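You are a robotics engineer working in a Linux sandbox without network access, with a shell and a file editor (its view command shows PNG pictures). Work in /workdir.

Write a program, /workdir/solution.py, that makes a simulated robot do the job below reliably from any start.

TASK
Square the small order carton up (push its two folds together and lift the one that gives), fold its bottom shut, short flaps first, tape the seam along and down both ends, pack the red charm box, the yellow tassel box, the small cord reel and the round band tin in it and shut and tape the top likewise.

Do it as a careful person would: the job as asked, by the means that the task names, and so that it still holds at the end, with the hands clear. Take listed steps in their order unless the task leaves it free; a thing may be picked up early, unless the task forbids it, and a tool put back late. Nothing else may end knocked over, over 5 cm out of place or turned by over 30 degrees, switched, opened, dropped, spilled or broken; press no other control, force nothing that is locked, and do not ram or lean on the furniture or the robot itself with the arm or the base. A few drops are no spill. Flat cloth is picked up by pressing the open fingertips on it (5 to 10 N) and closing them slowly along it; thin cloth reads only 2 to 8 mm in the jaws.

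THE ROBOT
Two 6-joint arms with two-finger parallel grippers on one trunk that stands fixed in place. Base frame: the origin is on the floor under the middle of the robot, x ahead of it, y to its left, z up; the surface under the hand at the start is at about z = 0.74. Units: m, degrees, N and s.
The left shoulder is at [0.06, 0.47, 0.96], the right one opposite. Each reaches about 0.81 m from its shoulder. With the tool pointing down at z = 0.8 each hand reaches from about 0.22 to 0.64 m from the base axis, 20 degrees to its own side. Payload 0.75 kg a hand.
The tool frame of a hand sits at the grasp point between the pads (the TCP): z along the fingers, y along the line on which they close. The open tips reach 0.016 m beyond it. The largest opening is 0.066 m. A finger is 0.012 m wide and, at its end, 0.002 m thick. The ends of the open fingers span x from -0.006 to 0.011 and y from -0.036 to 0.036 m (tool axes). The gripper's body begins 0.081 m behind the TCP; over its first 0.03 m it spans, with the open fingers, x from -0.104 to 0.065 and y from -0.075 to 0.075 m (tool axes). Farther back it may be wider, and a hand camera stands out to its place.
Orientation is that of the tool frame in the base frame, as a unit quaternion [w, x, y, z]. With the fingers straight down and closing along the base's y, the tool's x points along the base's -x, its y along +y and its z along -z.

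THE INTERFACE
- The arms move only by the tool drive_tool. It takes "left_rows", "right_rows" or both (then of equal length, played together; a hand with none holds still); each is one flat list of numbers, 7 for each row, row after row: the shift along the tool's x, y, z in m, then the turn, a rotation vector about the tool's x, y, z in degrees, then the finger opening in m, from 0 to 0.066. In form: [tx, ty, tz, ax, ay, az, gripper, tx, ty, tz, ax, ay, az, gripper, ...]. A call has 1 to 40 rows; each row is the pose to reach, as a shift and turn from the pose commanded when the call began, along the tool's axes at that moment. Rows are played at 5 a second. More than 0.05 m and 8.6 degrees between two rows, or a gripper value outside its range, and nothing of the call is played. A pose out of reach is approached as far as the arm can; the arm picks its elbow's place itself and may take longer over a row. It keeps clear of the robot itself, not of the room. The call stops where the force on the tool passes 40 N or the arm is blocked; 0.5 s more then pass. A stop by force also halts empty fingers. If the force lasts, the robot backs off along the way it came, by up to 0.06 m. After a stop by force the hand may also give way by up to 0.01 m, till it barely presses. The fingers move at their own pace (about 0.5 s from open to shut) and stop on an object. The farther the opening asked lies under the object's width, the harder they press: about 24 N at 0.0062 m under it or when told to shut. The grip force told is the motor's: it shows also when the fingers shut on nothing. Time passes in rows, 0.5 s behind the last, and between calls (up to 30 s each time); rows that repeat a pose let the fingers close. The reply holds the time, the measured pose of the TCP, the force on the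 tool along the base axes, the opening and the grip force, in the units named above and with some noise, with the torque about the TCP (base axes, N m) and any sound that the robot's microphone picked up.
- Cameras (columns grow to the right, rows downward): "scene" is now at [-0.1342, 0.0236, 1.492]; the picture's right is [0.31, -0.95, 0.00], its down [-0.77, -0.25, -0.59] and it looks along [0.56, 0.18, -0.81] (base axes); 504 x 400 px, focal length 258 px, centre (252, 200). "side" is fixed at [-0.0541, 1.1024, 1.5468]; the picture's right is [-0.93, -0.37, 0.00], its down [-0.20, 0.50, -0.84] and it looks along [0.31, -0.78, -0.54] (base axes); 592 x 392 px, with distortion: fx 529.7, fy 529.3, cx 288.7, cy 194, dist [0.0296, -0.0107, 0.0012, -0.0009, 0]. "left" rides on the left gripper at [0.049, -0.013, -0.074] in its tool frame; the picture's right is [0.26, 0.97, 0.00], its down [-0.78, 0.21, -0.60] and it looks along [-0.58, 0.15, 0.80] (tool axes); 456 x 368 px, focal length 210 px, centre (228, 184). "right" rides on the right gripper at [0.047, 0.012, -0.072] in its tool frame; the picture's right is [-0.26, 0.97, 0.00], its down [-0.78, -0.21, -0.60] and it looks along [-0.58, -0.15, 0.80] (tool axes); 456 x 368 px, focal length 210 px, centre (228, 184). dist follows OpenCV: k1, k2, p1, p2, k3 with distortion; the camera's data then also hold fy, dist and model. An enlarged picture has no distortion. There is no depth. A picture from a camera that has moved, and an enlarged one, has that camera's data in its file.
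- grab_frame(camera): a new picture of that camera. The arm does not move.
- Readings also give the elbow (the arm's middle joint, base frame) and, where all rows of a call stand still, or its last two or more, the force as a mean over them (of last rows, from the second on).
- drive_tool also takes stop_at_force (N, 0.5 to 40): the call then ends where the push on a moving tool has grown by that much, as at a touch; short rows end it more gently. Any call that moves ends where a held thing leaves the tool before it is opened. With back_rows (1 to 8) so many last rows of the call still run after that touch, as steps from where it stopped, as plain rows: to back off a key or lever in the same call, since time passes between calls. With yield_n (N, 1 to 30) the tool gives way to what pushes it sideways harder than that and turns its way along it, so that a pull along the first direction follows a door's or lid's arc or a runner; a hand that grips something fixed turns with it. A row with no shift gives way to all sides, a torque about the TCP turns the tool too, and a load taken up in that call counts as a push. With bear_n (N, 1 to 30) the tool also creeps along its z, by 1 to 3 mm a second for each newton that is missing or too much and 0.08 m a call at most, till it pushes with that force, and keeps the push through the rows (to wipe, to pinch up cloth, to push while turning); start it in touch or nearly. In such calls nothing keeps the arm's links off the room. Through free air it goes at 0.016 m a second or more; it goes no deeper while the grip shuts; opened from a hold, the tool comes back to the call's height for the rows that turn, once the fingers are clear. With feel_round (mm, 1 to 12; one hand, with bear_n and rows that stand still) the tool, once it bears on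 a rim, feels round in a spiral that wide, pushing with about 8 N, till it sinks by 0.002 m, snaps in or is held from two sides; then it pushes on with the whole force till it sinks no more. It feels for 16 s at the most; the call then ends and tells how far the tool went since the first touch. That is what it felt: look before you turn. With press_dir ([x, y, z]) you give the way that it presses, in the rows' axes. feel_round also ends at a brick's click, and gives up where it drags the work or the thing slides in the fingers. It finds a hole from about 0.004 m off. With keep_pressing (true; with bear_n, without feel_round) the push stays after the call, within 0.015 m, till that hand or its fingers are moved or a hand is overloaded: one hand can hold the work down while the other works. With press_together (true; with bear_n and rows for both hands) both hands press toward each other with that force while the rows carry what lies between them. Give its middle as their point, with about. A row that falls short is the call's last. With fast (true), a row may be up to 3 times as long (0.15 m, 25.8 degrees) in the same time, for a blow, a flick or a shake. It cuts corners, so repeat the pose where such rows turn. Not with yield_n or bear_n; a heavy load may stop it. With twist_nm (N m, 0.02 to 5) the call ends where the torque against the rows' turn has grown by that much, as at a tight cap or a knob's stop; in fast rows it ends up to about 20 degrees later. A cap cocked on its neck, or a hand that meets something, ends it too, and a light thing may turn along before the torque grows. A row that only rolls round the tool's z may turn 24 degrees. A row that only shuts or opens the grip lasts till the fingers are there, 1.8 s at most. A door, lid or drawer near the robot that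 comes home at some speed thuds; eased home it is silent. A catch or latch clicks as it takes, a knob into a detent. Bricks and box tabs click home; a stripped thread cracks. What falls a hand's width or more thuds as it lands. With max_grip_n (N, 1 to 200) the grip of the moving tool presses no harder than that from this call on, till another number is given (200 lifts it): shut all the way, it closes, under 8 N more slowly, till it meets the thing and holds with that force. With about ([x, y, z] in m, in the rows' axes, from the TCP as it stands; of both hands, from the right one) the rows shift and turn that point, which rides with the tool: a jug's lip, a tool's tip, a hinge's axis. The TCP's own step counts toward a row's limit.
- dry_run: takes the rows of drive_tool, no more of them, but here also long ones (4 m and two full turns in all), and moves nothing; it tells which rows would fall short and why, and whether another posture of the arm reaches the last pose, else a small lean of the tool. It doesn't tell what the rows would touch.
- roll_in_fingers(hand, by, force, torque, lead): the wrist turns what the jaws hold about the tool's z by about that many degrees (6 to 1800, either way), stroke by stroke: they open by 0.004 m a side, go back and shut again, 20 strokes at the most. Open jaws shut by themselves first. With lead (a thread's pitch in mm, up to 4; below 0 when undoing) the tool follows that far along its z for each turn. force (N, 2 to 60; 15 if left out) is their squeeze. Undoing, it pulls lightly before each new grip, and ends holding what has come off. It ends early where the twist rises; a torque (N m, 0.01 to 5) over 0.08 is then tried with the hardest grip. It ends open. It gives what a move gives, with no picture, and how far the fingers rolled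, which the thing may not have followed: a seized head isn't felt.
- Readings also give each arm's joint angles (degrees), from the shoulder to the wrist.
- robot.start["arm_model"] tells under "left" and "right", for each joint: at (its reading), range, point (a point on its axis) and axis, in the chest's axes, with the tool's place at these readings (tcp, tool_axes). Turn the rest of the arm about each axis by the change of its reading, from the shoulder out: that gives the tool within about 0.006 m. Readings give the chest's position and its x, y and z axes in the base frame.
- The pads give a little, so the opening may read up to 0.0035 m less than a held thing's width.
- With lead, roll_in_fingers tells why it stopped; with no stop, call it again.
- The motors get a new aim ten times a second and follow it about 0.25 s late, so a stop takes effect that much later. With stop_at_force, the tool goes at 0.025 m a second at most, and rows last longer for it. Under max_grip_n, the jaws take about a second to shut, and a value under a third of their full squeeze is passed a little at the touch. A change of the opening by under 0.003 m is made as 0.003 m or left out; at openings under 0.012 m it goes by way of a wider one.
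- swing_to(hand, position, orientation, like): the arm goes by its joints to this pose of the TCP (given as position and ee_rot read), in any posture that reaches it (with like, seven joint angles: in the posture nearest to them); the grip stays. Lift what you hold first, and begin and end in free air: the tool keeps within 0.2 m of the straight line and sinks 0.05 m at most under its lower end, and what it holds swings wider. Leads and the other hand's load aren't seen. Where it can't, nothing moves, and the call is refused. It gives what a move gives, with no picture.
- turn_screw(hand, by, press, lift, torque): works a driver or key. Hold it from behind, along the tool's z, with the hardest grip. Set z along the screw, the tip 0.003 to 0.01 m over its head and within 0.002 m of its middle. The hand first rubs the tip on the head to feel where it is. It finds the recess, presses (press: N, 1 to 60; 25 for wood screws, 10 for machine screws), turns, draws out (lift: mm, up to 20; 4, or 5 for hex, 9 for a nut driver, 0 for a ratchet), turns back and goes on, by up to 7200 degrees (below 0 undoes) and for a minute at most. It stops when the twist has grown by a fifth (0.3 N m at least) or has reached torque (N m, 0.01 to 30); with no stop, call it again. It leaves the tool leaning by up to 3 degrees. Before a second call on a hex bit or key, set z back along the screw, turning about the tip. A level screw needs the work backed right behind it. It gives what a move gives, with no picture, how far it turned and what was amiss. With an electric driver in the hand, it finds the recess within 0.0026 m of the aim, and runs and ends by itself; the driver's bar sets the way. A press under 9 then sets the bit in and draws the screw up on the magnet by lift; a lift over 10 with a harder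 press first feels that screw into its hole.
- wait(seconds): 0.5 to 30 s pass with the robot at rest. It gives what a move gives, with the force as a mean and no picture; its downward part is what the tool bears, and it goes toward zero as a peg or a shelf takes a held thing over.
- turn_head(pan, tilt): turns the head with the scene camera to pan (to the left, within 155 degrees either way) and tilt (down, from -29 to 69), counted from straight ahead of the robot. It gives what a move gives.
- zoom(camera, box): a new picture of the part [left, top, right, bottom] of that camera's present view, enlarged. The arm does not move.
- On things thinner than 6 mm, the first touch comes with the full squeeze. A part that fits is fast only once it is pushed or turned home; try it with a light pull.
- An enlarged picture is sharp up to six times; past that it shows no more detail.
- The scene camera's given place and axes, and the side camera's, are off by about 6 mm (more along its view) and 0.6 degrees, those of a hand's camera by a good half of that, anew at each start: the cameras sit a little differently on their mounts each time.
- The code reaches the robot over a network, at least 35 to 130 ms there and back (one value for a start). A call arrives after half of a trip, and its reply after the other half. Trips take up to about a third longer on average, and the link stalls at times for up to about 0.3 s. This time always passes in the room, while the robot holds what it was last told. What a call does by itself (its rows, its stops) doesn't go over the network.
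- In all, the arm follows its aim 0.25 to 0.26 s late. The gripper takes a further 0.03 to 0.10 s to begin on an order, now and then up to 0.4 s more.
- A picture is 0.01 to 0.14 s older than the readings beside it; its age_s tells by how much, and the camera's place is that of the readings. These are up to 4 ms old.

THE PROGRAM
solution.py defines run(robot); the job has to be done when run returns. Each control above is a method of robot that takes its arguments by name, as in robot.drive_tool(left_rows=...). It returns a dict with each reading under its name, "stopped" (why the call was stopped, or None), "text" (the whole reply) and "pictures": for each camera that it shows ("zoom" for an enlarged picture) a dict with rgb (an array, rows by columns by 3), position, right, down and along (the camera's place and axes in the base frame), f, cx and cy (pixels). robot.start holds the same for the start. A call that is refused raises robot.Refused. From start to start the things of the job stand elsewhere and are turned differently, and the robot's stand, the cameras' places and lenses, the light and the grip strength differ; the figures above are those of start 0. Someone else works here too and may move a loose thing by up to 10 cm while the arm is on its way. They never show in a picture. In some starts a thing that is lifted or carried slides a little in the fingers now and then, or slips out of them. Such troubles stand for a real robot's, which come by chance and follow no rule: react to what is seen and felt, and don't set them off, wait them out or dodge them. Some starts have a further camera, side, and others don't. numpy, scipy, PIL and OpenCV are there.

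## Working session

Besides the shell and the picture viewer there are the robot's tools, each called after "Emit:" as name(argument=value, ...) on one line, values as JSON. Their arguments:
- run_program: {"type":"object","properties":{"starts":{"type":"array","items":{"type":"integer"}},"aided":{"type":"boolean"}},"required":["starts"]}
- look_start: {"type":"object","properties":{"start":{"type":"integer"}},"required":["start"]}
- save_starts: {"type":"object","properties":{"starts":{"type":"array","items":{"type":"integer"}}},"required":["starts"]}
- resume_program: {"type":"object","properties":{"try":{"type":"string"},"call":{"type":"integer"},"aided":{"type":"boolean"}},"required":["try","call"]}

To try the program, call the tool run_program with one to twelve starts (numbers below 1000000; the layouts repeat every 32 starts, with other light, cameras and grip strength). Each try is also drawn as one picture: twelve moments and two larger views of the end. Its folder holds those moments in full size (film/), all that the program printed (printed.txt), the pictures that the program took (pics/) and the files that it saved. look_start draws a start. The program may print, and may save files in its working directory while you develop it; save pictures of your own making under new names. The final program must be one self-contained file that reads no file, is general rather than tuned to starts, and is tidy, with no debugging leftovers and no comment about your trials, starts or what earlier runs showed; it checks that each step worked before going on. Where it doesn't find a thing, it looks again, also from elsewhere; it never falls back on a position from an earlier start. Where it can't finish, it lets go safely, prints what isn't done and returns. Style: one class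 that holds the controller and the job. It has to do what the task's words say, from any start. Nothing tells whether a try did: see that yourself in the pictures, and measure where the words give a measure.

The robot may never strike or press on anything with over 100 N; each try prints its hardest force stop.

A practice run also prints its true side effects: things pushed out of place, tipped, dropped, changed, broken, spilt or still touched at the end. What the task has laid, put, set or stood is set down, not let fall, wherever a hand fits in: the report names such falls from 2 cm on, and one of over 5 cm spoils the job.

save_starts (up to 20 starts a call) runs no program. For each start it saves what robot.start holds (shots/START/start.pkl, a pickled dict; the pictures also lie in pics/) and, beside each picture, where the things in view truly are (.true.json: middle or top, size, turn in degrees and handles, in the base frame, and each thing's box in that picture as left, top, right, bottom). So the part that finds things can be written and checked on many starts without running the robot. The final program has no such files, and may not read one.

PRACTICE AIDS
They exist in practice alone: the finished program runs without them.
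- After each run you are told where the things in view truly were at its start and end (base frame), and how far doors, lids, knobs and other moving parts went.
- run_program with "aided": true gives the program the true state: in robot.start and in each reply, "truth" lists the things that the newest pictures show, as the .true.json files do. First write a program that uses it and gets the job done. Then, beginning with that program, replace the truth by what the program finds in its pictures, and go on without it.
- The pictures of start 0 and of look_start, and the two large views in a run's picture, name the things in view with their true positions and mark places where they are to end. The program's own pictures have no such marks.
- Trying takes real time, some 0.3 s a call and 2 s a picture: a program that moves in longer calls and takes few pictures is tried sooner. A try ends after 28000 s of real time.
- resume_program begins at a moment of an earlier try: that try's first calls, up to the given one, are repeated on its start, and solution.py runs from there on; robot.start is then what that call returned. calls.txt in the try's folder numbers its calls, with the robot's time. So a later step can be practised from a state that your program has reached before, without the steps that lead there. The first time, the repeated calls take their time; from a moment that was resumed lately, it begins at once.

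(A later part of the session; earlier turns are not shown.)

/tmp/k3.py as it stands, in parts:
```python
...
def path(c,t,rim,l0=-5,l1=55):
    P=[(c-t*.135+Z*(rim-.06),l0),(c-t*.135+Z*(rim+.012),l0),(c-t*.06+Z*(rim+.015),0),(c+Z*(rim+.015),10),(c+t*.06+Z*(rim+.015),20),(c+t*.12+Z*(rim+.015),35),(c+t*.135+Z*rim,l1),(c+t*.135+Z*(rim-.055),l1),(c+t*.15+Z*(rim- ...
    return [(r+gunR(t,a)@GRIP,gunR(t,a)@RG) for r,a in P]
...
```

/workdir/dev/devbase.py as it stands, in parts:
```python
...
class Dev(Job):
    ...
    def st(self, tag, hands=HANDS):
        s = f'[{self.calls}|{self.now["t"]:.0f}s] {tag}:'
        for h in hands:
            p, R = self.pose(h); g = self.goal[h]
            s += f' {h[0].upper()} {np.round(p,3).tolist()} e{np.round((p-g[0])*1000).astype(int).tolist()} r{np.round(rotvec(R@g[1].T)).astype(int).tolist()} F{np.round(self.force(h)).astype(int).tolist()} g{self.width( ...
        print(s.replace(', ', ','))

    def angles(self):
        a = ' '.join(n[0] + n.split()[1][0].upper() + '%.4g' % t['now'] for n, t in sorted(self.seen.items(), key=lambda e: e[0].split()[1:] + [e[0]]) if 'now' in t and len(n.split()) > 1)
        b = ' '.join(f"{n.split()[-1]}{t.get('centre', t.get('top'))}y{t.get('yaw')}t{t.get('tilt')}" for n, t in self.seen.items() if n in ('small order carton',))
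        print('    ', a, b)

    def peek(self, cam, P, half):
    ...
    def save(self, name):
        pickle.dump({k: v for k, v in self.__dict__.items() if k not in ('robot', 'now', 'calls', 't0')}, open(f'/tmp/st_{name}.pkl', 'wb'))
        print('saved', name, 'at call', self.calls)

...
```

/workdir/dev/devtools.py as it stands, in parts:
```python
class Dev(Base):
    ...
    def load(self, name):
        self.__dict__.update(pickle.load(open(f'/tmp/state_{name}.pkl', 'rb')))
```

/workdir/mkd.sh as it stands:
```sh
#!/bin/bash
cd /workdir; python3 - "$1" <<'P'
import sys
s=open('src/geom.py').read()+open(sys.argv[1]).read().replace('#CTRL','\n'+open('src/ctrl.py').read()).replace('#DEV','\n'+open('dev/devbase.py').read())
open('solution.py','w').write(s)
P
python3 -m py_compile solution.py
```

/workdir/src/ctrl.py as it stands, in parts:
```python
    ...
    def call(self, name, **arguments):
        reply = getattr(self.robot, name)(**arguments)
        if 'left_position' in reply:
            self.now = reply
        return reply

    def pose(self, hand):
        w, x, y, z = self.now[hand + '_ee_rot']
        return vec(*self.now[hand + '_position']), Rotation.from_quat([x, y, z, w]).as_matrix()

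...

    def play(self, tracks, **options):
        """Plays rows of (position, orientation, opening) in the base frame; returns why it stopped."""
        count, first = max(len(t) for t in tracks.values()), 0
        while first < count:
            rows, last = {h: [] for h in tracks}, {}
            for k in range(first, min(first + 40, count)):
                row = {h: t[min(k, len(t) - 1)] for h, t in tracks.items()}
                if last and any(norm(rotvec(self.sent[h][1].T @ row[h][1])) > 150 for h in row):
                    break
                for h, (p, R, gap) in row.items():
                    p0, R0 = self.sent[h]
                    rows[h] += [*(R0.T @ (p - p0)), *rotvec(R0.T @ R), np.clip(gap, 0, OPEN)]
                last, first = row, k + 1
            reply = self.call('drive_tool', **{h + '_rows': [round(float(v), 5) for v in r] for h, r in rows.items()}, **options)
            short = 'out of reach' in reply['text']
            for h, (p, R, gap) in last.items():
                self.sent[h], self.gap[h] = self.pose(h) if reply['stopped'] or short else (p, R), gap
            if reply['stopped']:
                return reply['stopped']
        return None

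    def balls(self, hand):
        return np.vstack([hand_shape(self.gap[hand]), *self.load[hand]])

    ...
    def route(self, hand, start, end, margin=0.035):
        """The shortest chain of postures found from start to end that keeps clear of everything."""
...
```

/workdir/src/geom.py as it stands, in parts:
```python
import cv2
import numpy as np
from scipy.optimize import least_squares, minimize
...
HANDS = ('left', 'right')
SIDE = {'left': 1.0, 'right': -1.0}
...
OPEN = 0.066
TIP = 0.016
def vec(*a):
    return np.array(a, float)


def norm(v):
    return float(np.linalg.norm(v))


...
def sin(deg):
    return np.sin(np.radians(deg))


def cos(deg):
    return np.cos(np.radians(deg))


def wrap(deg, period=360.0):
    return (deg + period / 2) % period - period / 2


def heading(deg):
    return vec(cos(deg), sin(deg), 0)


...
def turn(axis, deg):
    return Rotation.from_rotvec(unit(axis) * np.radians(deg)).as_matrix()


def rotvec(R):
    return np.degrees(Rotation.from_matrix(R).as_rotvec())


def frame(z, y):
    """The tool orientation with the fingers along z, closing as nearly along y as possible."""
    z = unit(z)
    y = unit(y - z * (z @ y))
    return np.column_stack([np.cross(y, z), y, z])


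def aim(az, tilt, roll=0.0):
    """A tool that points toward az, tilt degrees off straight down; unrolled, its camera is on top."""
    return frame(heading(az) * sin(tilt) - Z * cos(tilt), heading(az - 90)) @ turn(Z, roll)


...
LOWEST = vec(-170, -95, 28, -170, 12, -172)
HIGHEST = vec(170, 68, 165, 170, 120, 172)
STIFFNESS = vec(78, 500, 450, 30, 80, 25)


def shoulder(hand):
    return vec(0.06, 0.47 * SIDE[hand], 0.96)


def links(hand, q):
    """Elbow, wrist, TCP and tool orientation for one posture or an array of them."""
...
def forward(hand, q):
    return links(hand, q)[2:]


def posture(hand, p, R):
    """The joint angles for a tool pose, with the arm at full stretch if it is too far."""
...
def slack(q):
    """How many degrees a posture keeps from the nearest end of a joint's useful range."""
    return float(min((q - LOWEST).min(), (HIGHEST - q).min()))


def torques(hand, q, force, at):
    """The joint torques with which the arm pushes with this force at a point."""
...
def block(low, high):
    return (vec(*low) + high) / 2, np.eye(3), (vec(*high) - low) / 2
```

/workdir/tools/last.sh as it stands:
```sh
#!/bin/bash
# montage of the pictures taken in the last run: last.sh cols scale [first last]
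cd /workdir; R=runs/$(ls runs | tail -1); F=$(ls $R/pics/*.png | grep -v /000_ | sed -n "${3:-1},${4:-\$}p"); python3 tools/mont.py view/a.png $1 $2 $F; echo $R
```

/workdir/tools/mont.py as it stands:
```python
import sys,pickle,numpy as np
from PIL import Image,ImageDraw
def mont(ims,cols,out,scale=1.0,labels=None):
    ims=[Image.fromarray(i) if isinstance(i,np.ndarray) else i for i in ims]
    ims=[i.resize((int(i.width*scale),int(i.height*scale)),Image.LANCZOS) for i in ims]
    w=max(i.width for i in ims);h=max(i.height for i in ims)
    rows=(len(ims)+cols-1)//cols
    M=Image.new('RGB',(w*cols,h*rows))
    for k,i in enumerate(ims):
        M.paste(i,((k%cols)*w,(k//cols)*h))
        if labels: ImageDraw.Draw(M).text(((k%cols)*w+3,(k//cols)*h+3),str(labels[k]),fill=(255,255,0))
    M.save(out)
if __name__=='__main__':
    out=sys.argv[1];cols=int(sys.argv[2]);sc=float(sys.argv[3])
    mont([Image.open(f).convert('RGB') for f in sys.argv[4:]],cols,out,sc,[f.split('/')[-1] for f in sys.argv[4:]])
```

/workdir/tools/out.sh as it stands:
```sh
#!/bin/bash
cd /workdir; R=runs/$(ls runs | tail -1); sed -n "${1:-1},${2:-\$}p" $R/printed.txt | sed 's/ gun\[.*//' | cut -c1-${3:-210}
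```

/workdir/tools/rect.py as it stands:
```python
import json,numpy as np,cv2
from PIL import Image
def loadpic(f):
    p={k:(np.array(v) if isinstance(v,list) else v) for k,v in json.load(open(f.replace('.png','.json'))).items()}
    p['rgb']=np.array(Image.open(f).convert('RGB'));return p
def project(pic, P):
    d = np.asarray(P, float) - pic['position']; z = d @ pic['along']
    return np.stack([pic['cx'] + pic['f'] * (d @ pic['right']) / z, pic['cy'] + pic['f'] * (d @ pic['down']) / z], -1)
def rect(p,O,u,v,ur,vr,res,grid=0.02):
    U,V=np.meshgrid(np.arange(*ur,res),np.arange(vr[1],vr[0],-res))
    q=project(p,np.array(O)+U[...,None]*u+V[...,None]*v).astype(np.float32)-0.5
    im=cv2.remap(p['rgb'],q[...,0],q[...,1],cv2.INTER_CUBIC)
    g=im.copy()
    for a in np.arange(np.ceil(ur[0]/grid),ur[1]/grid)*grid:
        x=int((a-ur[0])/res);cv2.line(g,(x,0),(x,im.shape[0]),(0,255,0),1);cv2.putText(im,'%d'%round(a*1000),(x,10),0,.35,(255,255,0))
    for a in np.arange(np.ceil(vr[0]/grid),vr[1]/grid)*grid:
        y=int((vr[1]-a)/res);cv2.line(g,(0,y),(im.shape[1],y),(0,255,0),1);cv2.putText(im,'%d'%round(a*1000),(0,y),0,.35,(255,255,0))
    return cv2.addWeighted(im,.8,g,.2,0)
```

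```bash
cd /workdir
cat > /tmp/fr.py <<'E'
exec(open('/workdir/src/geom.py').read())
import pickle,glob
np.set_printoptions(precision=2,suppress=True,linewidth=200)
def grav(h,q):
    e,w,p,R=links(h,q); s=shoulder(h)
    return np.array([torques(h,q,Z,w+R@vec(-.01,0,.08)), torques(h,q,Z,(e+w)/2)*vec(1,1,1,0,0,0), torques(h,q,Z,(e+s)/2)*vec(1,1,0,0,0,0)])
D=[]
for f in sorted(glob.glob('/workdir/runs/043_*/log.pkl')):
    L=pickle.load(open(f,'rb'))
    for h in HANDS:
        D.append((f[-15:-8],h,[(c,q,q2) for hh,c,q,q2,s in L if hh==h]))
print(np.abs(np.array([q-q2 for _,_,l in D for c,q,q2 in l])).max(0))
for j in range(6):
    print('joint',j)
    for name,h,l in D[:10]:
        e=np.array([q2[j]-c[-1][j] for c,q,q2 in l]); d=np.array([c[-1][j]-c[-2][j] for c,q,q2 in l]); g=np.array([grav(h,c[-1])[0,j] for c,q,q2 in l])
        big=np.abs(d)>2.5
        A=np.c_[np.ones(len(e)),-np.sign(d),g][big]; k,*_=np.linalg.lstsq(A,e[big],rcond=None)
        print('  ',name,h[0],k,'res %.2f raw %.2f'%((e[big]-A@k).std(),e.std()),big.sum())
E
python3 /tmp/fr.py
```

```text
[0.18 0.27 0.22 0.54 0.28 0.61]
joint 0
   start33 l [0.07 0.07 0.  ] res 0.13 raw 0.19 16
   start33 r [-0.12  0.03  0.  ] res 0.17 raw 0.24 12
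   start34 l [-0.09  0.12  0.  ] res 0.11 raw 0.19 18
   start34 r [-0.11  0.05  0.  ] res 0.19 raw 0.25 16
   start35 l [-0.07  0.14  0.  ] res 0.11 raw 0.16 18
   start35 r [-0.13  0.01  0.  ] res 0.21 raw 0.15 13
   start36 l [-0.02 -0.01  0.  ] res 0.26 raw 0.22 17
   start36 r [-0.26  0.03  0.  ] res 0.24 raw 0.25 21
   start37 l [0.09 0.04 0.  ] res 0.21 raw 0.18 15
   start37 r [-0.06  0.06  0.  ] res 0.19 raw 0.17 16
joint 1
   start33 l [-0.99  0.67 -3.1 ] res 0.16 raw 0.62 16
   start33 r [-1.27  0.61 -2.88] res 0.19 raw 0.55 12
   start34 l [-1.35  0.74 -3.71] res 0.13 raw 0.60 16
   start34 r [-1.02  0.76 -2.54] res 0.14 raw 0.64 11
   start35 l [-1.36  0.8  -3.5 ] res 0.18 raw 0.63 14
   start35 r [-1.04  0.84 -2.83] res 0.13 raw 0.67 13
   start36 l [-0.87  0.6  -2.73] res 0.16 raw 0.62 13
   start36 r [0.06 0.62 0.24] res 0.19 raw 0.58 14
   start37 l [-0.86  0.69 -2.2 ] res 0.12 raw 0.53 16
   start37 r [-0.38  0.64 -1.25] res 0.10 raw 0.61 13
joint 2
   start33 l [-0.64  0.44 -2.74] res 0.19 raw 0.42 14
   start33 r [-0.25  0.43 -2.21] res 0.18 raw 0.40 15
   start34 l [-0.38  0.56 -1.7 ] res 0.18 raw 0.45 14
   start34 r [-0.44  0.47 -2.61] res 0.37 raw 0.52 16
   start35 l [-0.14  0.55 -0.57] res 0.17 raw 0.52 16
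   start35 r [-0.47  0.47 -2.29] res 0.22 raw 0.47 14
   start36 l [-0.31  0.38 -1.31] res 0.21 raw 0.46 13
   start36 r [-0.95  0.41 -4.51] res 0.21 raw 0.44 14
   start37 l [-1.26  0.5  -5.13] res 0.12 raw 0.45 15
   start37 r [0.45 0.49 1.04] res 0.17 raw 0.46 17
joint 3
   start33 l [0.31 0.23 2.88] res 0.36 raw 0.41 25
   start33 r [ 0.35  0.18 -1.16] res 0.37 raw 0.43 24
   start34 l [0.51 0.33 6.57] res 0.29 raw 0.39 27
   start34 r [0.36 0.24 4.78] res 0.24 raw 0.31 27
   start35 l [0.3  0.32 0.67] res 0.28 raw 0.38 27
   start35 r [ 0.67  0.32 -6.22] res 0.26 raw 0.41 25
   start36 l [  0.4    0.19 -15.12] res 0.33 raw 0.45 30
   start36 r [ 0.59  0.34 -1.73] res 0.39 raw 0.45 25
   start37 l [-0.4   0.25  0.87] res 0.30 raw 0.36 25
   start37 r [ 0.61  0.23 -9.83] res 0.36 raw 0.42 27
joint 4
   start33 l [-0.16  0.22 -3.47] res 0.19 raw 0.34 18
   start33 r [0.09 0.2  4.32] res 0.18 raw 0.31 24
   start34 l [ 0.01  0.32 -0.56] res 0.14 raw 0.33 26
   start34 r [0.06 0.37 6.55] res 0.24 raw 0.42 24
   start35 l [ 0.02  0.2  -2.97] res 0.20 raw 0.29 23
   start35 r [-0.03  0.34  0.19] res 0.18 raw 0.32 25
   start36 l [-0.2   0.27 -4.93] res 0.24 raw 0.34 28
   start36 r [-0.04  0.32 12.94] res 0.31 raw 0.44 28
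   start37 l [0.1  0.27 0.43] res 0.19 raw 0.34 27
   start37 r [ 0.13  0.29 -3.17] res 0.17 raw 0.33 30
joint 5
   start33 l [   0.15    0.21 -209.27] res 0.42 raw 0.43 29
   start33 r [-0.19  0.17 -7.63] res 0.37 raw 0.44 29
   start34 l [ -0.17   0.2  -18.5 ] res 0.27 raw 0.34 32
   start34 r [ -0.36   0.16 253.22] res 0.34 raw 0.38 30
   start35 l [-0.16  0.21 15.63] res 0.30 raw 0.33 29
   start35 r [ -0.37   0.17 374.52] res 0.24 raw 0.33 27
   start36 l [-0.25  0.28 35.31] res 0.44 raw 0.48 22
   start36 r [  -0.57    0.1  -111.61] res 0.40 raw 0.38 30
   start37 l [   0.31    0.16 -105.61] res 0.36 raw 0.34 26
   start37 r [-0.21  0.26 -8.64] res 0.35 raw 0.37 28
```

```bash
cd /workdir; ls runs/043_start33/pics | grep png | tr '\n' ' '; python3 tools/mont.py view/a.png 4 0.8 $(for s in 36 49 62; do ls runs/043_start$s/pics/*zoom.png; done)
```

```text
000_left.png 000_right.png 000_scene.png 000_side.png 005_scene.png 006_zoom.png 007_zoom.png 011_zoom.png 014_zoom.png 020_left.png 024_left.png 026_right.png 028_right.png 032_right.png 
```

View /workdir/view/a.png

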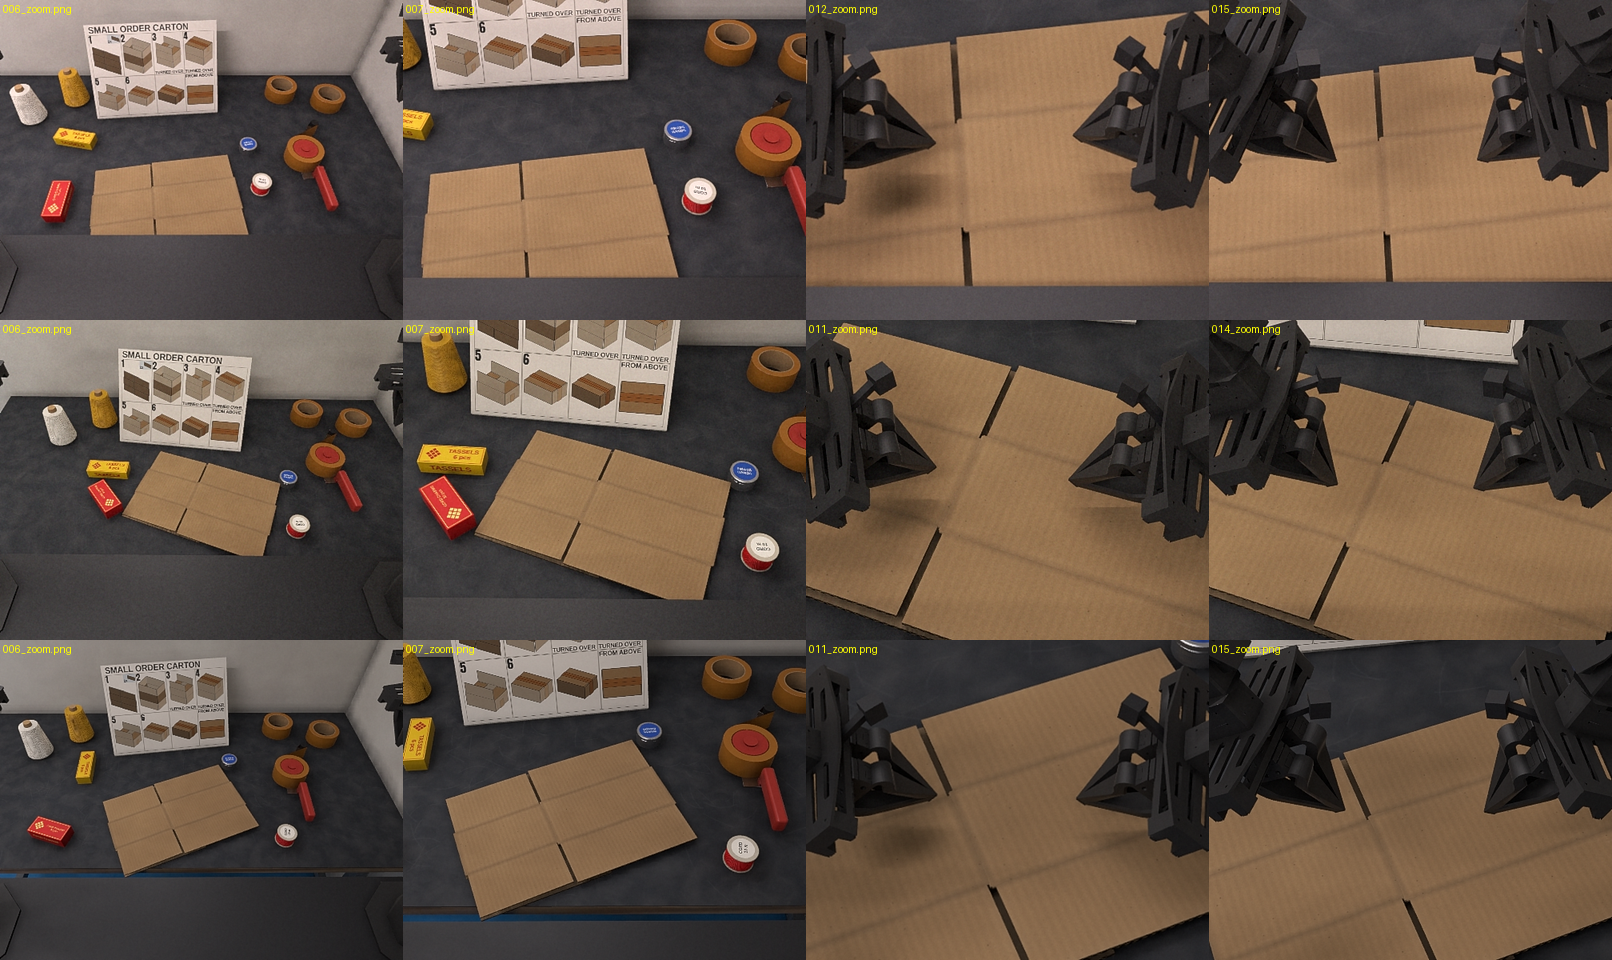

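```bash
cd /workdir; python3 - <<'E'
s=open('src/geom.py').read()
s=s.replace("STIFFNESS = vec(78, 500, 450, 30, 80, 25)\n","STIFFNESS = vec(78, 500, 450, 30, 80, 25)  # N m per radian\nDRAG = vec(0.06, 0.65, 0.44, 0.25, 0.26, 0.18)  # degrees by which friction holds each joint back\n")
s=s.replace("import cv2\n","from collections import namedtuple\n\nimport cv2\n")
s+='''

# A waypoint: the TCP, its orientation, the opening, and a force that is to be exerted at a point.
Way = namedtuple('Way', 'p R gap force at', defaults=(None, None, None))


def tip_at(tip, R, gap=None, force=None):
    """The waypoint that brings the middle of the fingertips to a point."""
    return Way(tip - TIP * R[:, 2], R, gap, force, tip)


def moved(way, shift):
    return Way(way.p + shift, way.R, way.gap)


class Trouble(Exception):
    """A step of the job could not be done."""
'''
open('src/geom.py','w').write(s)
s=open('src/ctrl.py').read()
a=s.index("    def play("); b=s.index("    def balls(")
s=s[:a]+'''    def tip(self, hand):
        p, R = self.pose(hand)
        return p + TIP * R[:, 2]

    def rebase(self, hand):
        """Takes the measured pose as the one aimed at, as the robot does after a stop."""
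        self.sent[hand] = self.pose(hand)
        self.goal[hand] = Way(*self.pose(hand))
        self.lead[hand], self.strain[hand] = np.zeros(6), np.zeros(6)

    def anchor(self, hand):
        """Books what a free hand is off its goal as an offset, which later moves make up for."""
        (p, R), (p0, R0), goal = self.pose(hand), self.sent[hand], self.goal[hand]
        self.sent[hand] = p0 + p - goal.p, R @ goal.R.T @ R0

    def command(self, hand, before, q, strain):
        """The pose to command so that the arm gets from one posture to the next against friction and load."""
        change = q - before
        self.lead[hand] = np.clip(self.lead[hand] + 4 * change, -DRAG, DRAG)
        return forward(hand, q + self.lead[hand] + strain)

    def play(self, tracks, **options):
        """Plays equally long lists of (position, orientation, opening); returns why it stopped, if it did."""
        rows, last = [], {h: self.sent[h] for h in tracks}
        for row in zip(*tracks.values()):
            row = dict(zip(tracks, row))
            parts = int(max(max(norm(row[h][0] - last[h][0]) / 0.048, norm(rotvec(last[h][1].T @ row[h][1])) / 8.3) for h in row)) + 1
            rows += [{h: (*between(last[h], row[h], (k + 1) / parts), row[h][2]) for h in row} for k in range(parts)]
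            last = row
        while rows:
            count = 1
            while count < min(40, len(rows)) and all(norm(rotvec(self.sent[h][1].T @ rows[count][h][1])) < 150 for h in tracks):
                count += 1
            part, rows, lists = rows[:count], rows[count:], {}
            for h in tracks:
                p0, R0 = self.sent[h]
                lists[h + '_rows'] = [round(float(v), 5) for p, R, gap in (row[h] for row in part)
                                      for v in (*(R0.T @ (p - p0)), *rotvec(R0.T @ R), np.clip(gap, 0, OPEN))]
                self.sent[h], self.gap[h] = part[-1][h][:2], part[-1][h][2]
            reply = self.call('drive_tool', **lists, **options)
            if reply['stopped'] or 'out of reach' in reply['text']:
                for h in tracks:
                    self.rebase(h)
            if reply['stopped']:
                return reply['stopped']
        return None

    def go(self, step=0.03, hold=0, left=None, right=None, **options):
        """Moves one hand or both in straight lines through waypoints, by about step per row."""
        ways = {h: [w] if isinstance(w, Way) else list(w) for h, w in (('left', left), ('right', right)) if w}
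        tracks = {h: [] for h in ways}
        at = {h: posture(h, *self.goal[h][:2]) for h in ways}
        for k in range(max(map(len, ways.values()))):
            to = {h: w[min(k, len(w) - 1)] for h, w in ways.items()}
            count = int(max(max(norm(to[h].p - self.goal[h].p) / step, norm(rotvec(self.goal[h].R.T @ to[h].R)) / 6.5) for h in ways) - 1e-3) + 1
            for h, way in to.items():
                strain = np.zeros(6)
                if way.force is not None:
                    strain = np.degrees(torques(h, posture(h, way.p, way.R), way.force, way.at) / STIFFNESS)
                gap = (tracks[h][-1][2] if tracks[h] else self.gap[h]) if way.gap is None else way.gap
                for s in np.arange(1, count + 1) / count:
                    q = posture(h, *between(self.goal[h], way, s))
                    q = np.clip(at[h] + wrap(q - at[h]), LOWEST - vec(2, 5, 4, 3, 12, 2), HIGHEST + 1)
                    tracks[h].append((*self.command(h, at[h], q, self.strain[h] + s * (strain - self.strain[h])), gap))
                    at[h] = q
                self.goal[h], self.strain[h] = way, strain
        return self.play({h: t + t[-1:] * hold for h, t in tracks.items()}, **options)

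    def settle(self, *hands, tolerance=0.002):
        """Brings free hands exactly to their goals."""
        for _ in range(2):
            off = [h for h in hands if norm(self.pose(h)[0] - self.goal[h].p) > tolerance]
            for h in off:
                self.anchor(h)
            if off:
                self.go(**{h: self.goal[h] for h in off})

    def grip(self, hand, gap, **options):
        goal = self.goal[hand]
        return self.go(hold=2, **{hand: goal._replace(gap=gap)}, **options)

    def travel(self, hand, way):
        """Moves a free hand to a waypoint by its joints, round whatever is in the way."""
        end = posture(hand, way.p, way.R)
        if slack(end) < -3:
            raise Trouble(f'the {hand} hand cannot reach its place')
        if way.gap is not None:
            self.gap[hand] = way.gap
        for _ in range(3):
            chain = self.route(hand, posture(hand, *self.goal[hand][:2]), end)
            if chain is None:
                raise Trouble(f'the {hand} hand has no free way')
            track = []
            for a, b in zip(chain, chain[1:]):
                p, R = forward(hand, np.linspace(a, b, 21))
                speed = max(np.linalg.norm(np.diff(p, axis=0), axis=1).max() / 0.038, np.abs(b - a).max() / 200,
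                            np.linalg.norm(rotvec(R[:-1].transpose(0, 2, 1) @ R[1:]), axis=1).max() / 7)
                qs = np.linspace(a, b, int(20 * speed) + 2)
                track += [(*self.command(hand, q0, q1, 0), self.gap[hand]) for q0, q1 in zip(qs, qs[1:])]
            self.goal[hand], self.strain[hand] = Way(way.p, way.R), np.zeros(6)
            if not self.play({hand: track + track[-1:]}):
                return self.anchor(hand)
            self.go(**{hand: moved(self.goal[hand], 0.04 * Z)})
        raise Trouble(f'the {hand} hand is blocked')

'''+s[b:]
open('src/ctrl.py','w').write(s)
s=open('src/geom.py').read()
s=s.replace("def frame(z, y):",'''def between(a, b, share):
    """The pose that lies this share of the way from pose a to pose b."""
    return a[0] + share * (b[0] - a[0]), a[1] @ Rotation.from_rotvec(share * np.radians(rotvec(a[1].T @ b[1]))).as_matrix()


def frame(z, y):''')
open('src/geom.py','w').write(s)
E
cat > dev/d2.py <<'E'

class Job:
    def __init__(self, robot):
        self.robot, self.now = robot, robot.start
        self.sent, self.goal, self.lead, self.strain = {}, {}, {}, {}
        for h in HANDS: self.rebase(h)
        self.gap = {h: 0.0 for h in HANDS}
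        self.load = {h: [] for h in HANDS}

    def obstacles(self):
        return [block((0.15, -1, 0), (1.2, 1, 0.78)), block((-0.4, -0.7, 0), (0.18, 0.7, 0.83)), block((0.64, -0.45, 0.7), (0.9, 0.35, 1.01)),
                block((0.6, 0.25, 0.7), (0.9, 0.65, 0.88)), block((-0.5, -1.2, 0), (1.2, -.64, 2)), (self.cc - Z * .05, turn(Z, self.yaw), vec(.122, .09, .14))]
#CTRL
#DEV

def run(robot):
    j = Dev(robot)
    def look():
        j.peek('scene',[.4,-.05,.92],.27); j.angles()
    def go(ws,**kw): return j.go(**{h:[w[h] for w in ws] for h in HANDS},**kw)
    def where():
        T=j.T['small order carton']; j.yaw=yaw=T['yaw']+180; j.cc=vec(*T['centre'][:2],.9265)+heading(yaw-90)*.0865
        return j.cc,heading(yaw),heading(yaw-90),yaw
    def short(h,phi,out=.003,r=None):
        s=SIDE[h]; t=np.interp(phi,[0,90,145],[60,35,26]); r=r or np.interp(phi,[0,90,145],[.055,.045,.035])
        tip=cc+s*u*.12+r*(-s*u*sin(phi)+Z*cos(phi))+out*(s*u*cos(phi)+Z*sin(phi))
        z=aim(-30 if h=='left' else 100,t)[:,2]; R=frame(z,n)
        if R[2,0]<0: R=R@turn(Z,180)
        return tip_at(tip,R,0.0)
    def tool(h,phi): return aim(-88,np.interp(phi,[0,90],[58,42]),180) if h=='left' else aim(80,np.interp(phi,[0,90],[62,45]))
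    def push(h,phi,F=0,r=.062,out=.003,du=0.0):
        s=SIDE[h]; e=-s*n*sin(phi)+Z*cos(phi); m=s*n*cos(phi)+Z*sin(phi)
        return tip_at(cc+s*n*.0865+Z*.0035+u*(.04+du)+e*r+m*out,tool(h,phi),0.0,-m*F)
    def brace(h,F=0,out=.003): return push(h,0,F,-.012,out)
    def ang(k): return [t['now'] for nme,t in sorted(j.T.items()) if nme.endswith('bottom flap') and nme.split()[0] in k]
    look()
    for want in (128,133,138):
        cc,u,n,yaw=where()
        for h in HANDS: j.travel(h,moved(short(h,65,.02),Z*.09))
        j.st('over')
        go([{h:short(h,p) for h in HANDS} for p in (65,80,95,110,want-5)],step=.012,hold=2); j.st('in'); look()
        c={h:want-5 for h in HANDS}
        for k in range(2):
            a={h:[t['now'] for nme,t in j.T.items() if nme in ('left bottom flap','right bottom flap') and ((vec(*t['centre'])-cc)@u)*SIDE[h]>0][0] for h in HANDS}
            if max(want-a[h] for h in HANDS)<1.5: break
            c={h:c[h]+np.clip(want-a[h],0,15) for h in HANDS}
            go([{h:short(h,c[h]) for h in HANDS}],hold=2); look()
        j.call('wait',seconds=25 if want==128 else 8)
        for k in range(2 if want==128 else 1):
            if k: go([{h:short(h,p) for h in HANDS} for p in (80,95,110)]+[{h:short(h,c[h]) for h in HANDS}],step=.012,hold=8); look()
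            go([{h:short(h,p,o) for h in HANDS} for p,o in ((110,.003),(80,.003),(60,.02))],step=.015); print('rest'); look()
        go([{h:moved(short(h,60,.02),Z*.09) for h in HANDS}])
        cc,u,n,yaw=where()
        j.travel('left',brace('left',out=.03)); j.travel('right',push('right',0,out=.03))
        PH=(0,10,20,30,40)
        j.go(step=.012,hold=3,right=[push('right',p,7) for p in PH],left=[brace('left',7*cos(p)) for p in PH]); j.st('push'); look()
        done=max(ang(('front','back')))>25
        go([{'left':brace('left',out=.03),'right':push('right',0,out=.03)}],step=.015); look()
        if done: break
    j.save('jam')
E
./mkd.sh dev/d2.py; sed -n 50,75p runs/042_start0/calls.txt | cut -c1-80 | head -14
```

```text
50 94.2 s drive_tool
51 94.3 s zoom
52 104.9 s wait
53 105.0 s zoom
54 108.6 s drive_tool
55 113.3 s drive_tool
56 115.3 s drive_tool
57 115.4 s grab_frame
58 115.5 s zoom
59 124.2 s drive_tool
60 126.0 s drive_tool
61 129.0 s drive_tool
62 129.1 s zoom
63 130.9 s drive_tool
```

Emit:
resume_program(try="042_start0", call=58, aided=true)

```text
start 0: the program crashed; ended at 266 s after 62 calls; force stops 6, the hardest at 48 N; side effects: order carton front bottom is still touched; picture: runs/044_start0/film.png
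truly, at the start (base frame, m): small order carton middle [0.432, 0.135, 0.742], turned -90.0 degrees; red charm box middle [0.384, 0.394, 0.758], turned -149.0 degrees; small order carton inside top [0.387, 0.135, 0.828], turned -90.0 degrees; yellow tassel box middle [0.562, 0.394, 0.756], turned 148.0 degrees; small cord reel middle [0.285, -0.196, 0.759], turned 19.0 degrees; round band tin middle [0.524, -0.213, 0.755], turned 101.0 degrees; small order carton left bottom flap middle [0.342, 0.17, 0.749], turned to 0.0 degrees (shut 90.0, open 0.0); small order carton left wall middle [0.432, 0.17, 0.749], turned to 2.0 degrees (shut 90.0, open 0.0); small order carton front bottom flap middle [0.338, 0.135, 0.742], turned to 0.0 degrees (shut 90.0, open 0.0); small order carton back bottom flap middle [0.338, -0.035, 0.752], turned to 0.0 degrees (shut 90.0, open 0.0); small order carton left top flap middle [0.522, 0.17, 0.749], turned to 0.0 degrees (shut 90.0, open 0.0); small order carton back wall middle [0.432, -0.035, 0.752], turned to 178.0 degrees (shut 90.0, open 0.0); small order carton front top flap middle [0.526, 0.135, 0.742], turned to 0.0 degrees (shut 90.0, open 0.0); small order carton back top flap middle [0.526, -0.035, 0.752], turned to 0.0 degrees (shut 90.0, open 0.0)
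truly, at the end (base frame, m): small order carton middle [0.32, -0.188, 0.904], turned -30.0 degrees; red charm box middle [0.384, 0.394, 0.758], turned -149.0 degrees; small order carton inside top [0.366, -0.107, 0.933], turned -30.0 degrees; yellow tassel box middle [0.562, 0.394, 0.756], turned 148.0 degrees; small cord reel middle [0.283, -0.197, 0.759], turned 23.0 degrees; small order carton front bottom flap middle [0.328, -0.173, 0.996], turned to 1.3 degrees (shut 90.0, open 0.0); small order carton back bottom flap middle [0.417, -0.029, 0.967], turned to 1.2 degrees (shut 90.0, open 0.0); small order carton back wall middle [0.409, -0.042, 0.874], turned to 92.0 degrees (shut 90.0, open 0.0); small order carton left bottom flap middle [0.299, -0.067, 0.947], turned to 73.1 degrees (shut 90.0, open 0.0); small order carton left wall middle [0.259, -0.054, 0.889], turned to 88.0 degrees (shut 90.0, open 0.0); small order carton back top flap middle [0.4, -0.058, 0.782], turned to 3.1 degrees (shut 90.0, open 0.0); small order carton right bottom flap middle [0.443, -0.145, 0.953], turned to 65.0 degrees (shut 90.0, open 0.0); small order carton front top flap middle [0.305, -0.214, 0.816], turned to -20.0 degrees (shut 90.0, open 0.0); small order carton left top flap middle [0.25, -0.067, 0.8], turned to -1.5 degrees (shut 90.0, open 0.0); small order carton right wall middle [0.47, -0.175, 0.889], turned to 88.0 degrees (shut 90.0, open 0.0); small order carton right top flap middle [0.462, -0.189, 0.8], turned to 0.7 degrees (shut 90.0, open 0.0)
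truly, parts that move: small order carton left bottom flap turns from 90 (shut) to 0 (open) degrees: 0 at the start, 0 to 128.3 on the way, 73.1 at the end; small order carton left wall turns from 90 (shut) to 0 (open) degrees: 2 at the start, 2 to 91.3 on the way, 88 at the end; small order carton front bottom flap turns from 90 (shut) to 0 (open) degrees: 0 at the start, -5.5 to 11.7 on the way, 1.3 at the end; small order carton back bottom flap turns from 90 (shut) to 0 (open) degrees: 0 at the start, -1.3 to 4.5 on the way, 1.2 at the end; small order carton left top flap turns from 90 (shut) to 0 (open) degrees: 0 at the start, -2.1 to 0 on the way, -1.5 at the end; small order carton back wall turns from 90 (shut) to 0 (open) degrees: 178 at the start, 88.7 to 178 on the way, 92 at the end; small order carton front top flap turns from 90 (shut) to 0 (open) degrees: 0 at the start, -43.2 to 1.5 on the way, -20 at the end; small order carton back top flap turns from 90 (shut) to 0 (open) degrees: 0 at the start, -0.9 to 10.3 on the way, 3.1 at the end
T-7.8 lT-0.3 bW90.5 lW89.5 rW89.5 carton[0.333, -0.134, 0.918]y-34.0t108
     bB1.4 fB1.5 lB73.1 rB64.9 bT1.6 fT-7.8 lT-0.2 bW91.9 lW88.1 rW88.1 carton[0.315, -0.157, 0.909]y-33.0t102
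[46|234s] over: L [0.281,-0.033,1.063] e[0,0,-4] r[1,-1,0] F[-1,3,-1] g0.0 R [0.436,-0.142,1.065] e[1,-1,-2] r[0,0,0] F[-2,-2,-1] g0.0
   STOP 47 stopped in row 11 (right hand): the force on the tool passed its limit at 48 N (the readings are from after the stop); the commanded pose is now the measured on
[47|236s] in: L [0.288,-0.039,0.958] e[0,0,0] r[0,0,0] F[1,-4,0] g0.0 R [0.447,-0.14,0.998] e[0,0,0] r[0,0,0] F[0,1,0] g0.0
     bB1.2 fB2.5 lB82.8 rB64.9 fT-16.4 lT-0.2 rT-0.1 bW88.7 lW91.3 rW91.3 carton[0.32, -0.154, 0.905]y-38.0t100
     bB-0.5 fB11.7 lB117.3 rB65.6 fT-39.3 lT-0.2 rT0.1 bW92.7 lW87.3 rW87.3 carton[0.319, -0.145, 0.89]y-36.0t96
   STOP 51 stopped in row 2 (right hand): the force on the tool passed its limit at 41 N (the readings are from after the stop); the commanded pose is now the measured one
     bB-0.6 fB11.2 lB117.3 rB65.8 fT-33.2 lT-0.2 rT0.1 bW92.6 lW87.4 rW87.4 carton[0.319, -0.147, 0.894]y-36.0t97
   STOP 54 stopped in row 5 (right hand): the force on the tool passed its limit at 45 N (the readings are from after the stop); the commanded pose is now the measured one
rest
     bB-0.6 fB9.8 lB114.1 rB65.4 fT-43 lT-0.2 rT0.2 bW92 lW88 rW88 carton[0.318, -0.146, 0.887]y-37.0t95
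[59|264s] push: L [0.406,0.048,0.914] e[14,16,-12] r[1,0,2] F[3,16,-6] g0.0 R [0.312,-0.106,1.006] e[5,-1,17] r[2,-1,-1] F[-10,-17,16] g0.0
     bB4.4 fB6.7 lB74.3 rB65.1 bT9.3 fT-20.2 lT-2.1 bW90.6 lW89.4 rW89.4 carton[0.35, -0.146, 0.928]y-29.0t113
     bB1.2 fB1.3 lB73.1 rB65 bT3.1 fT-20 lT-1.5 bW92 lW88 rW88 carton[0.32, -0.188, 0.904]y-30.0t100
Traceback (most recent call last):
  File "solution.py", line 449, in run
    j.save('jam')
    ~~~~~~^^^^^^^
  File "solution.py", line 398, in save
    pickle.dump({k: v for k, v in self.__dict__.items() if k not in ('robot', 'now', 'calls', 't0')}, open(f'/tmp/st_{name}.pkl', 'wb'))
    ~~~~~~~~~~~^^^^^^^^^^^^^^^^^^^^^^^^^^^^^^^^^^^^^^^^^^^^^^^^^^^^^^^^^^^^^^^^^^^^^^^^^^^^^^^^^^^^^^^^^^^^^^^^^^^^^^^^^^^^^^^^^^^^^^^^^
_pickle.PicklingError: Can't pickle <class '<run_path>.Way'>: import of module '<run_path>' failed
```

```bash
cd /workdir; tools/out.sh 1 22 230; tools/last.sh 4 0.7 1 30; ls runs/044_start0/pics | grep png | tr '\n' ' '
```

```text
     bB0 fB0.8 lB70.5 rB65.1 bT0.2 fT1.1 lT-0 bW92.2 lW87.8 rW87.8 carton[0.322, -0.114, 0.876]y-37.0t90
[6|130s] over: L [0.295,0.014,1.07] e[-2,2,4] r[1,-2,0] F[0,1,0] g0.0 R [0.444,-0.109,1.07] e[1,-2,3] r[0,0,0] F[-2,-1,0] g0.0
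[7|134s] in: L [0.309,0.009,0.945] e[11,-2,23] r[-3,-1,1] F[0,7,17] g0.0 R [0.454,-0.1,0.968] e[10,4,46] r[4,-1,-4] F[-5,-6,32] g0.0
     bB0 fB0.9 lB77.5 rB65.1 fT-7.4 lT-0 rT-0 bW92.2 lW87.8 rW87.8 carton[0.33, -0.104, 0.876]y-37.0t90
   STOP 9 stopped in row 3 (right hand): the force on the tool passed its limit at 45 N (the readings are from after the stop); the commanded pose is now the measured one
     bB-0.1 fB-5.5 lB82.4 rB65.1 fT-19.4 lT-0.1 rT0.1 bW92.5 lW87.5 rW87.5 carton[0.339, -0.092, 0.873]y-37.0t89
   STOP 11 stopped in row 4 (right hand): the force on the tool passed its limit at 42 N (the readings are from after the stop); the commanded pose is now the measured one
     bB-0.1 fB-4.6 lB84.2 rB65.1 fT-19.6 lT-0.1 rT0.1 bW92.5 lW87.5 rW87.5 carton[0.339, -0.092, 0.873]y-37.0t89
rest
     bB-0.2 fB-0.8 lB70.5 rB65.1 fT-7.3 lT-0.1 rT0.1 bW92.6 lW87.4 rW87.4 carton[0.33, -0.104, 0.876]y-37.0t90
     bB-1.3 fB2.6 lB128.3 rB65.1 fT-20.1 lT-0.1 rT-0 bW92.1 lW87.9 rW87.9 carton[0.339, -0.092, 0.872]y-36.0t89
rest
     bB-1.3 fB-1.8 lB73.7 rB65 fT-9.1 lT-0.1 rT-0 bW92.8 lW87.2 rW87.2 carton[0.334, -0.097, 0.876]y-36.0t90
[23|184s] push: L [0.428,0.104,0.923] e[24,22,-4] r[1,0,4] F[9,12,0] g0.0 R [0.317,-0.055,0.987] e[-4,1,-2] r[0,0,1] F[-12,-16,8] g0.0
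     bB4.4 fB6.6 lB73.7 rB65 bT8.8 fT-7.1 lT-0.1 bW90.6 lW89.4 rW89.4 carton[0.366, -0.093, 0.917]y-34.0t107
     bB1.4 fB1.8 lB73.1 rB65 bT1.7 fT-7.1 lT-0.1 bW91.9 lW88.1 rW88.1 carton[0.334, -0.132, 0.885]y-34.0t93
[28|195s] over: L [0.304,-0.01,1.068] e[1,-3,1] r[1,-1,0] F[-2,2,-1] g0.0 R [0.456,-0.117,1.062] e[2,1,-4] r[0,1,0] F[-3,-1,-1] g0.0
[29|199s] in: L [0.31,-0.013,0.938] e[7,-6,18] r[-2,-2,0] F[0,0,16] g0.0 R [0.462,-0.113,0.966] e[5,4,46] r[3,-1,-4] F[-7,-5,33] g0.0
     bB0.3 fB1.2 lB84.2 rB65 fT-20.2 lT-0.1 rT-0.1 bW92.2 lW87.8 rW87.8 carton[0.338, -0.125, 0.872]y-34.0t89
     bB0.3 fB4.6 lB91.2 rB65 fT-20.1 lT-0.1 rT-0.1 bW92.2 lW87.8 rW87.8 carton[0.338, -0.125, 0.872]y-34.0t89
     bB0.3 fB6.9 lB114.1 rB65 fT-20.1 lT-0.1 rT-0.1 bW92.2 lW87.8 rW87.8 carton[0.338, -0.125, 0.872]y-34.0t89
   STOP 35 stopped (right hand): the force on the tool passed its limit at 40 N (the readings are from after the stop); the commanded pose is now the measured one
runs/044_start0
075_zoom.png 076_scene.png 077_zoom.png 085_zoom.png 087_zoom.png 089_zoom.png 093_zoom.png 095_zoom.png 097_zoom.png 104_zoom.png 106_zoom.png 111_zoom.png 113_zoom.png 115_zoom.png 119_zoom.png 125_zoom.png 127_zoom.png 132_zoom.png 134_zoom.png 136_zoom.png 140_zoom.png 146_zoom.png 148_zoom.png 
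```

```bash
cd /workdir; P=runs/044_start0/pics; python3 tools/mont.py view/a.png 3 1 $P/085_zoom.png $P/095_zoom.png $P/104_zoom.png
```

```text
(no output)
```

View /workdir/view/a.png

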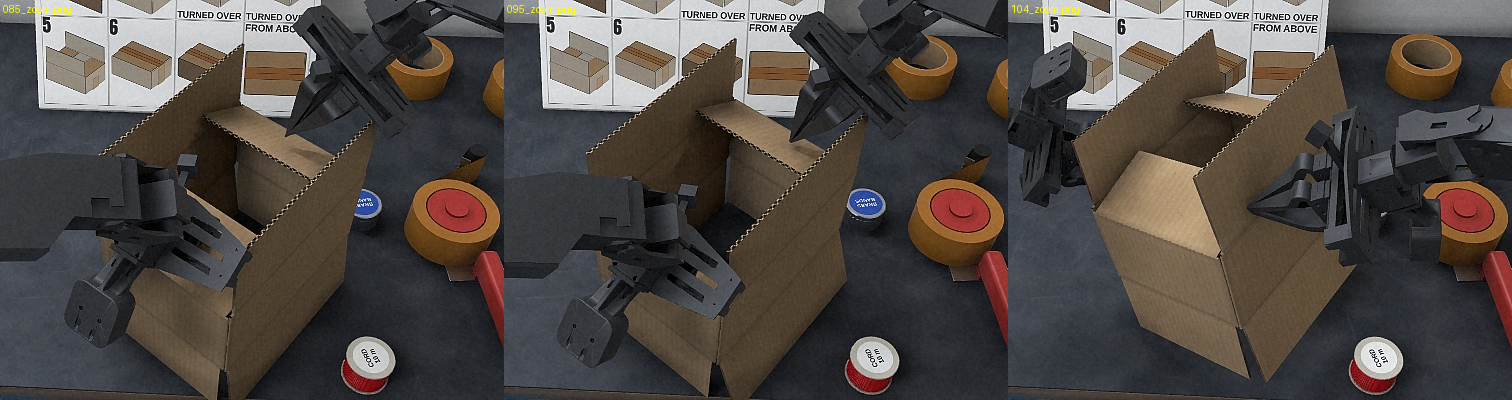

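```bash
cd /workdir; cat > /tmp/ov.py <<'E'
exec(open('/workdir/src/geom.py').read())
import sys,pickle; sys.path.insert(0,'/workdir/tools')
from rect import loadpic,project
import itertools
ims=[]
for run,pic,i in (('043_start49','011',2),('043_start49','014',4)):
    L=pickle.load(open(f'/workdir/runs/{run}/log.pkl','rb')); p=loadpic(f'/workdir/runs/{run}/pics/{pic}_zoom.png')
    im=cv2.resize(np.clip((p['rgb']/255.)**.55*255,0,255).astype(np.uint8),None,fx=1.5,fy=1.5,interpolation=cv2.INTER_CUBIC)
    for h,c,q,q2,s in L[i:i+2]:
        P,R=forward(h,q2)
        for lo,hi,col in (((-.018,-.075,-.125),(.018,.075,-.081),(0,255,0)),((-.104,-.022,-.13),(-.06,.022,-.085),(255,0,0)),((-.006,-.002,.0),(.006,.002,.016),(0,255,255)),((.04,-SIDE[h]*.013-.01,-.095),(.065,-SIDE[h]*.013+.01,-.075),(255,255,0))):
            C=np.array(list(itertools.product(*zip(lo,hi)))); uv=project(p,P+C@R.T)*1.5
            for a in range(8):
                for b in (1,2,4):
                    if not a&b: cv2.line(im,tuple(int(x) for x in uv[a]),tuple(int(x) for x in uv[a|b]),col,1,cv2.LINE_AA)
    ims.append(im)
cv2.imwrite('/workdir/view/a.png',np.hstack(ims)[...,::-1])
E
python3 /tmp/ov.py
```

```text
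(no output)
```

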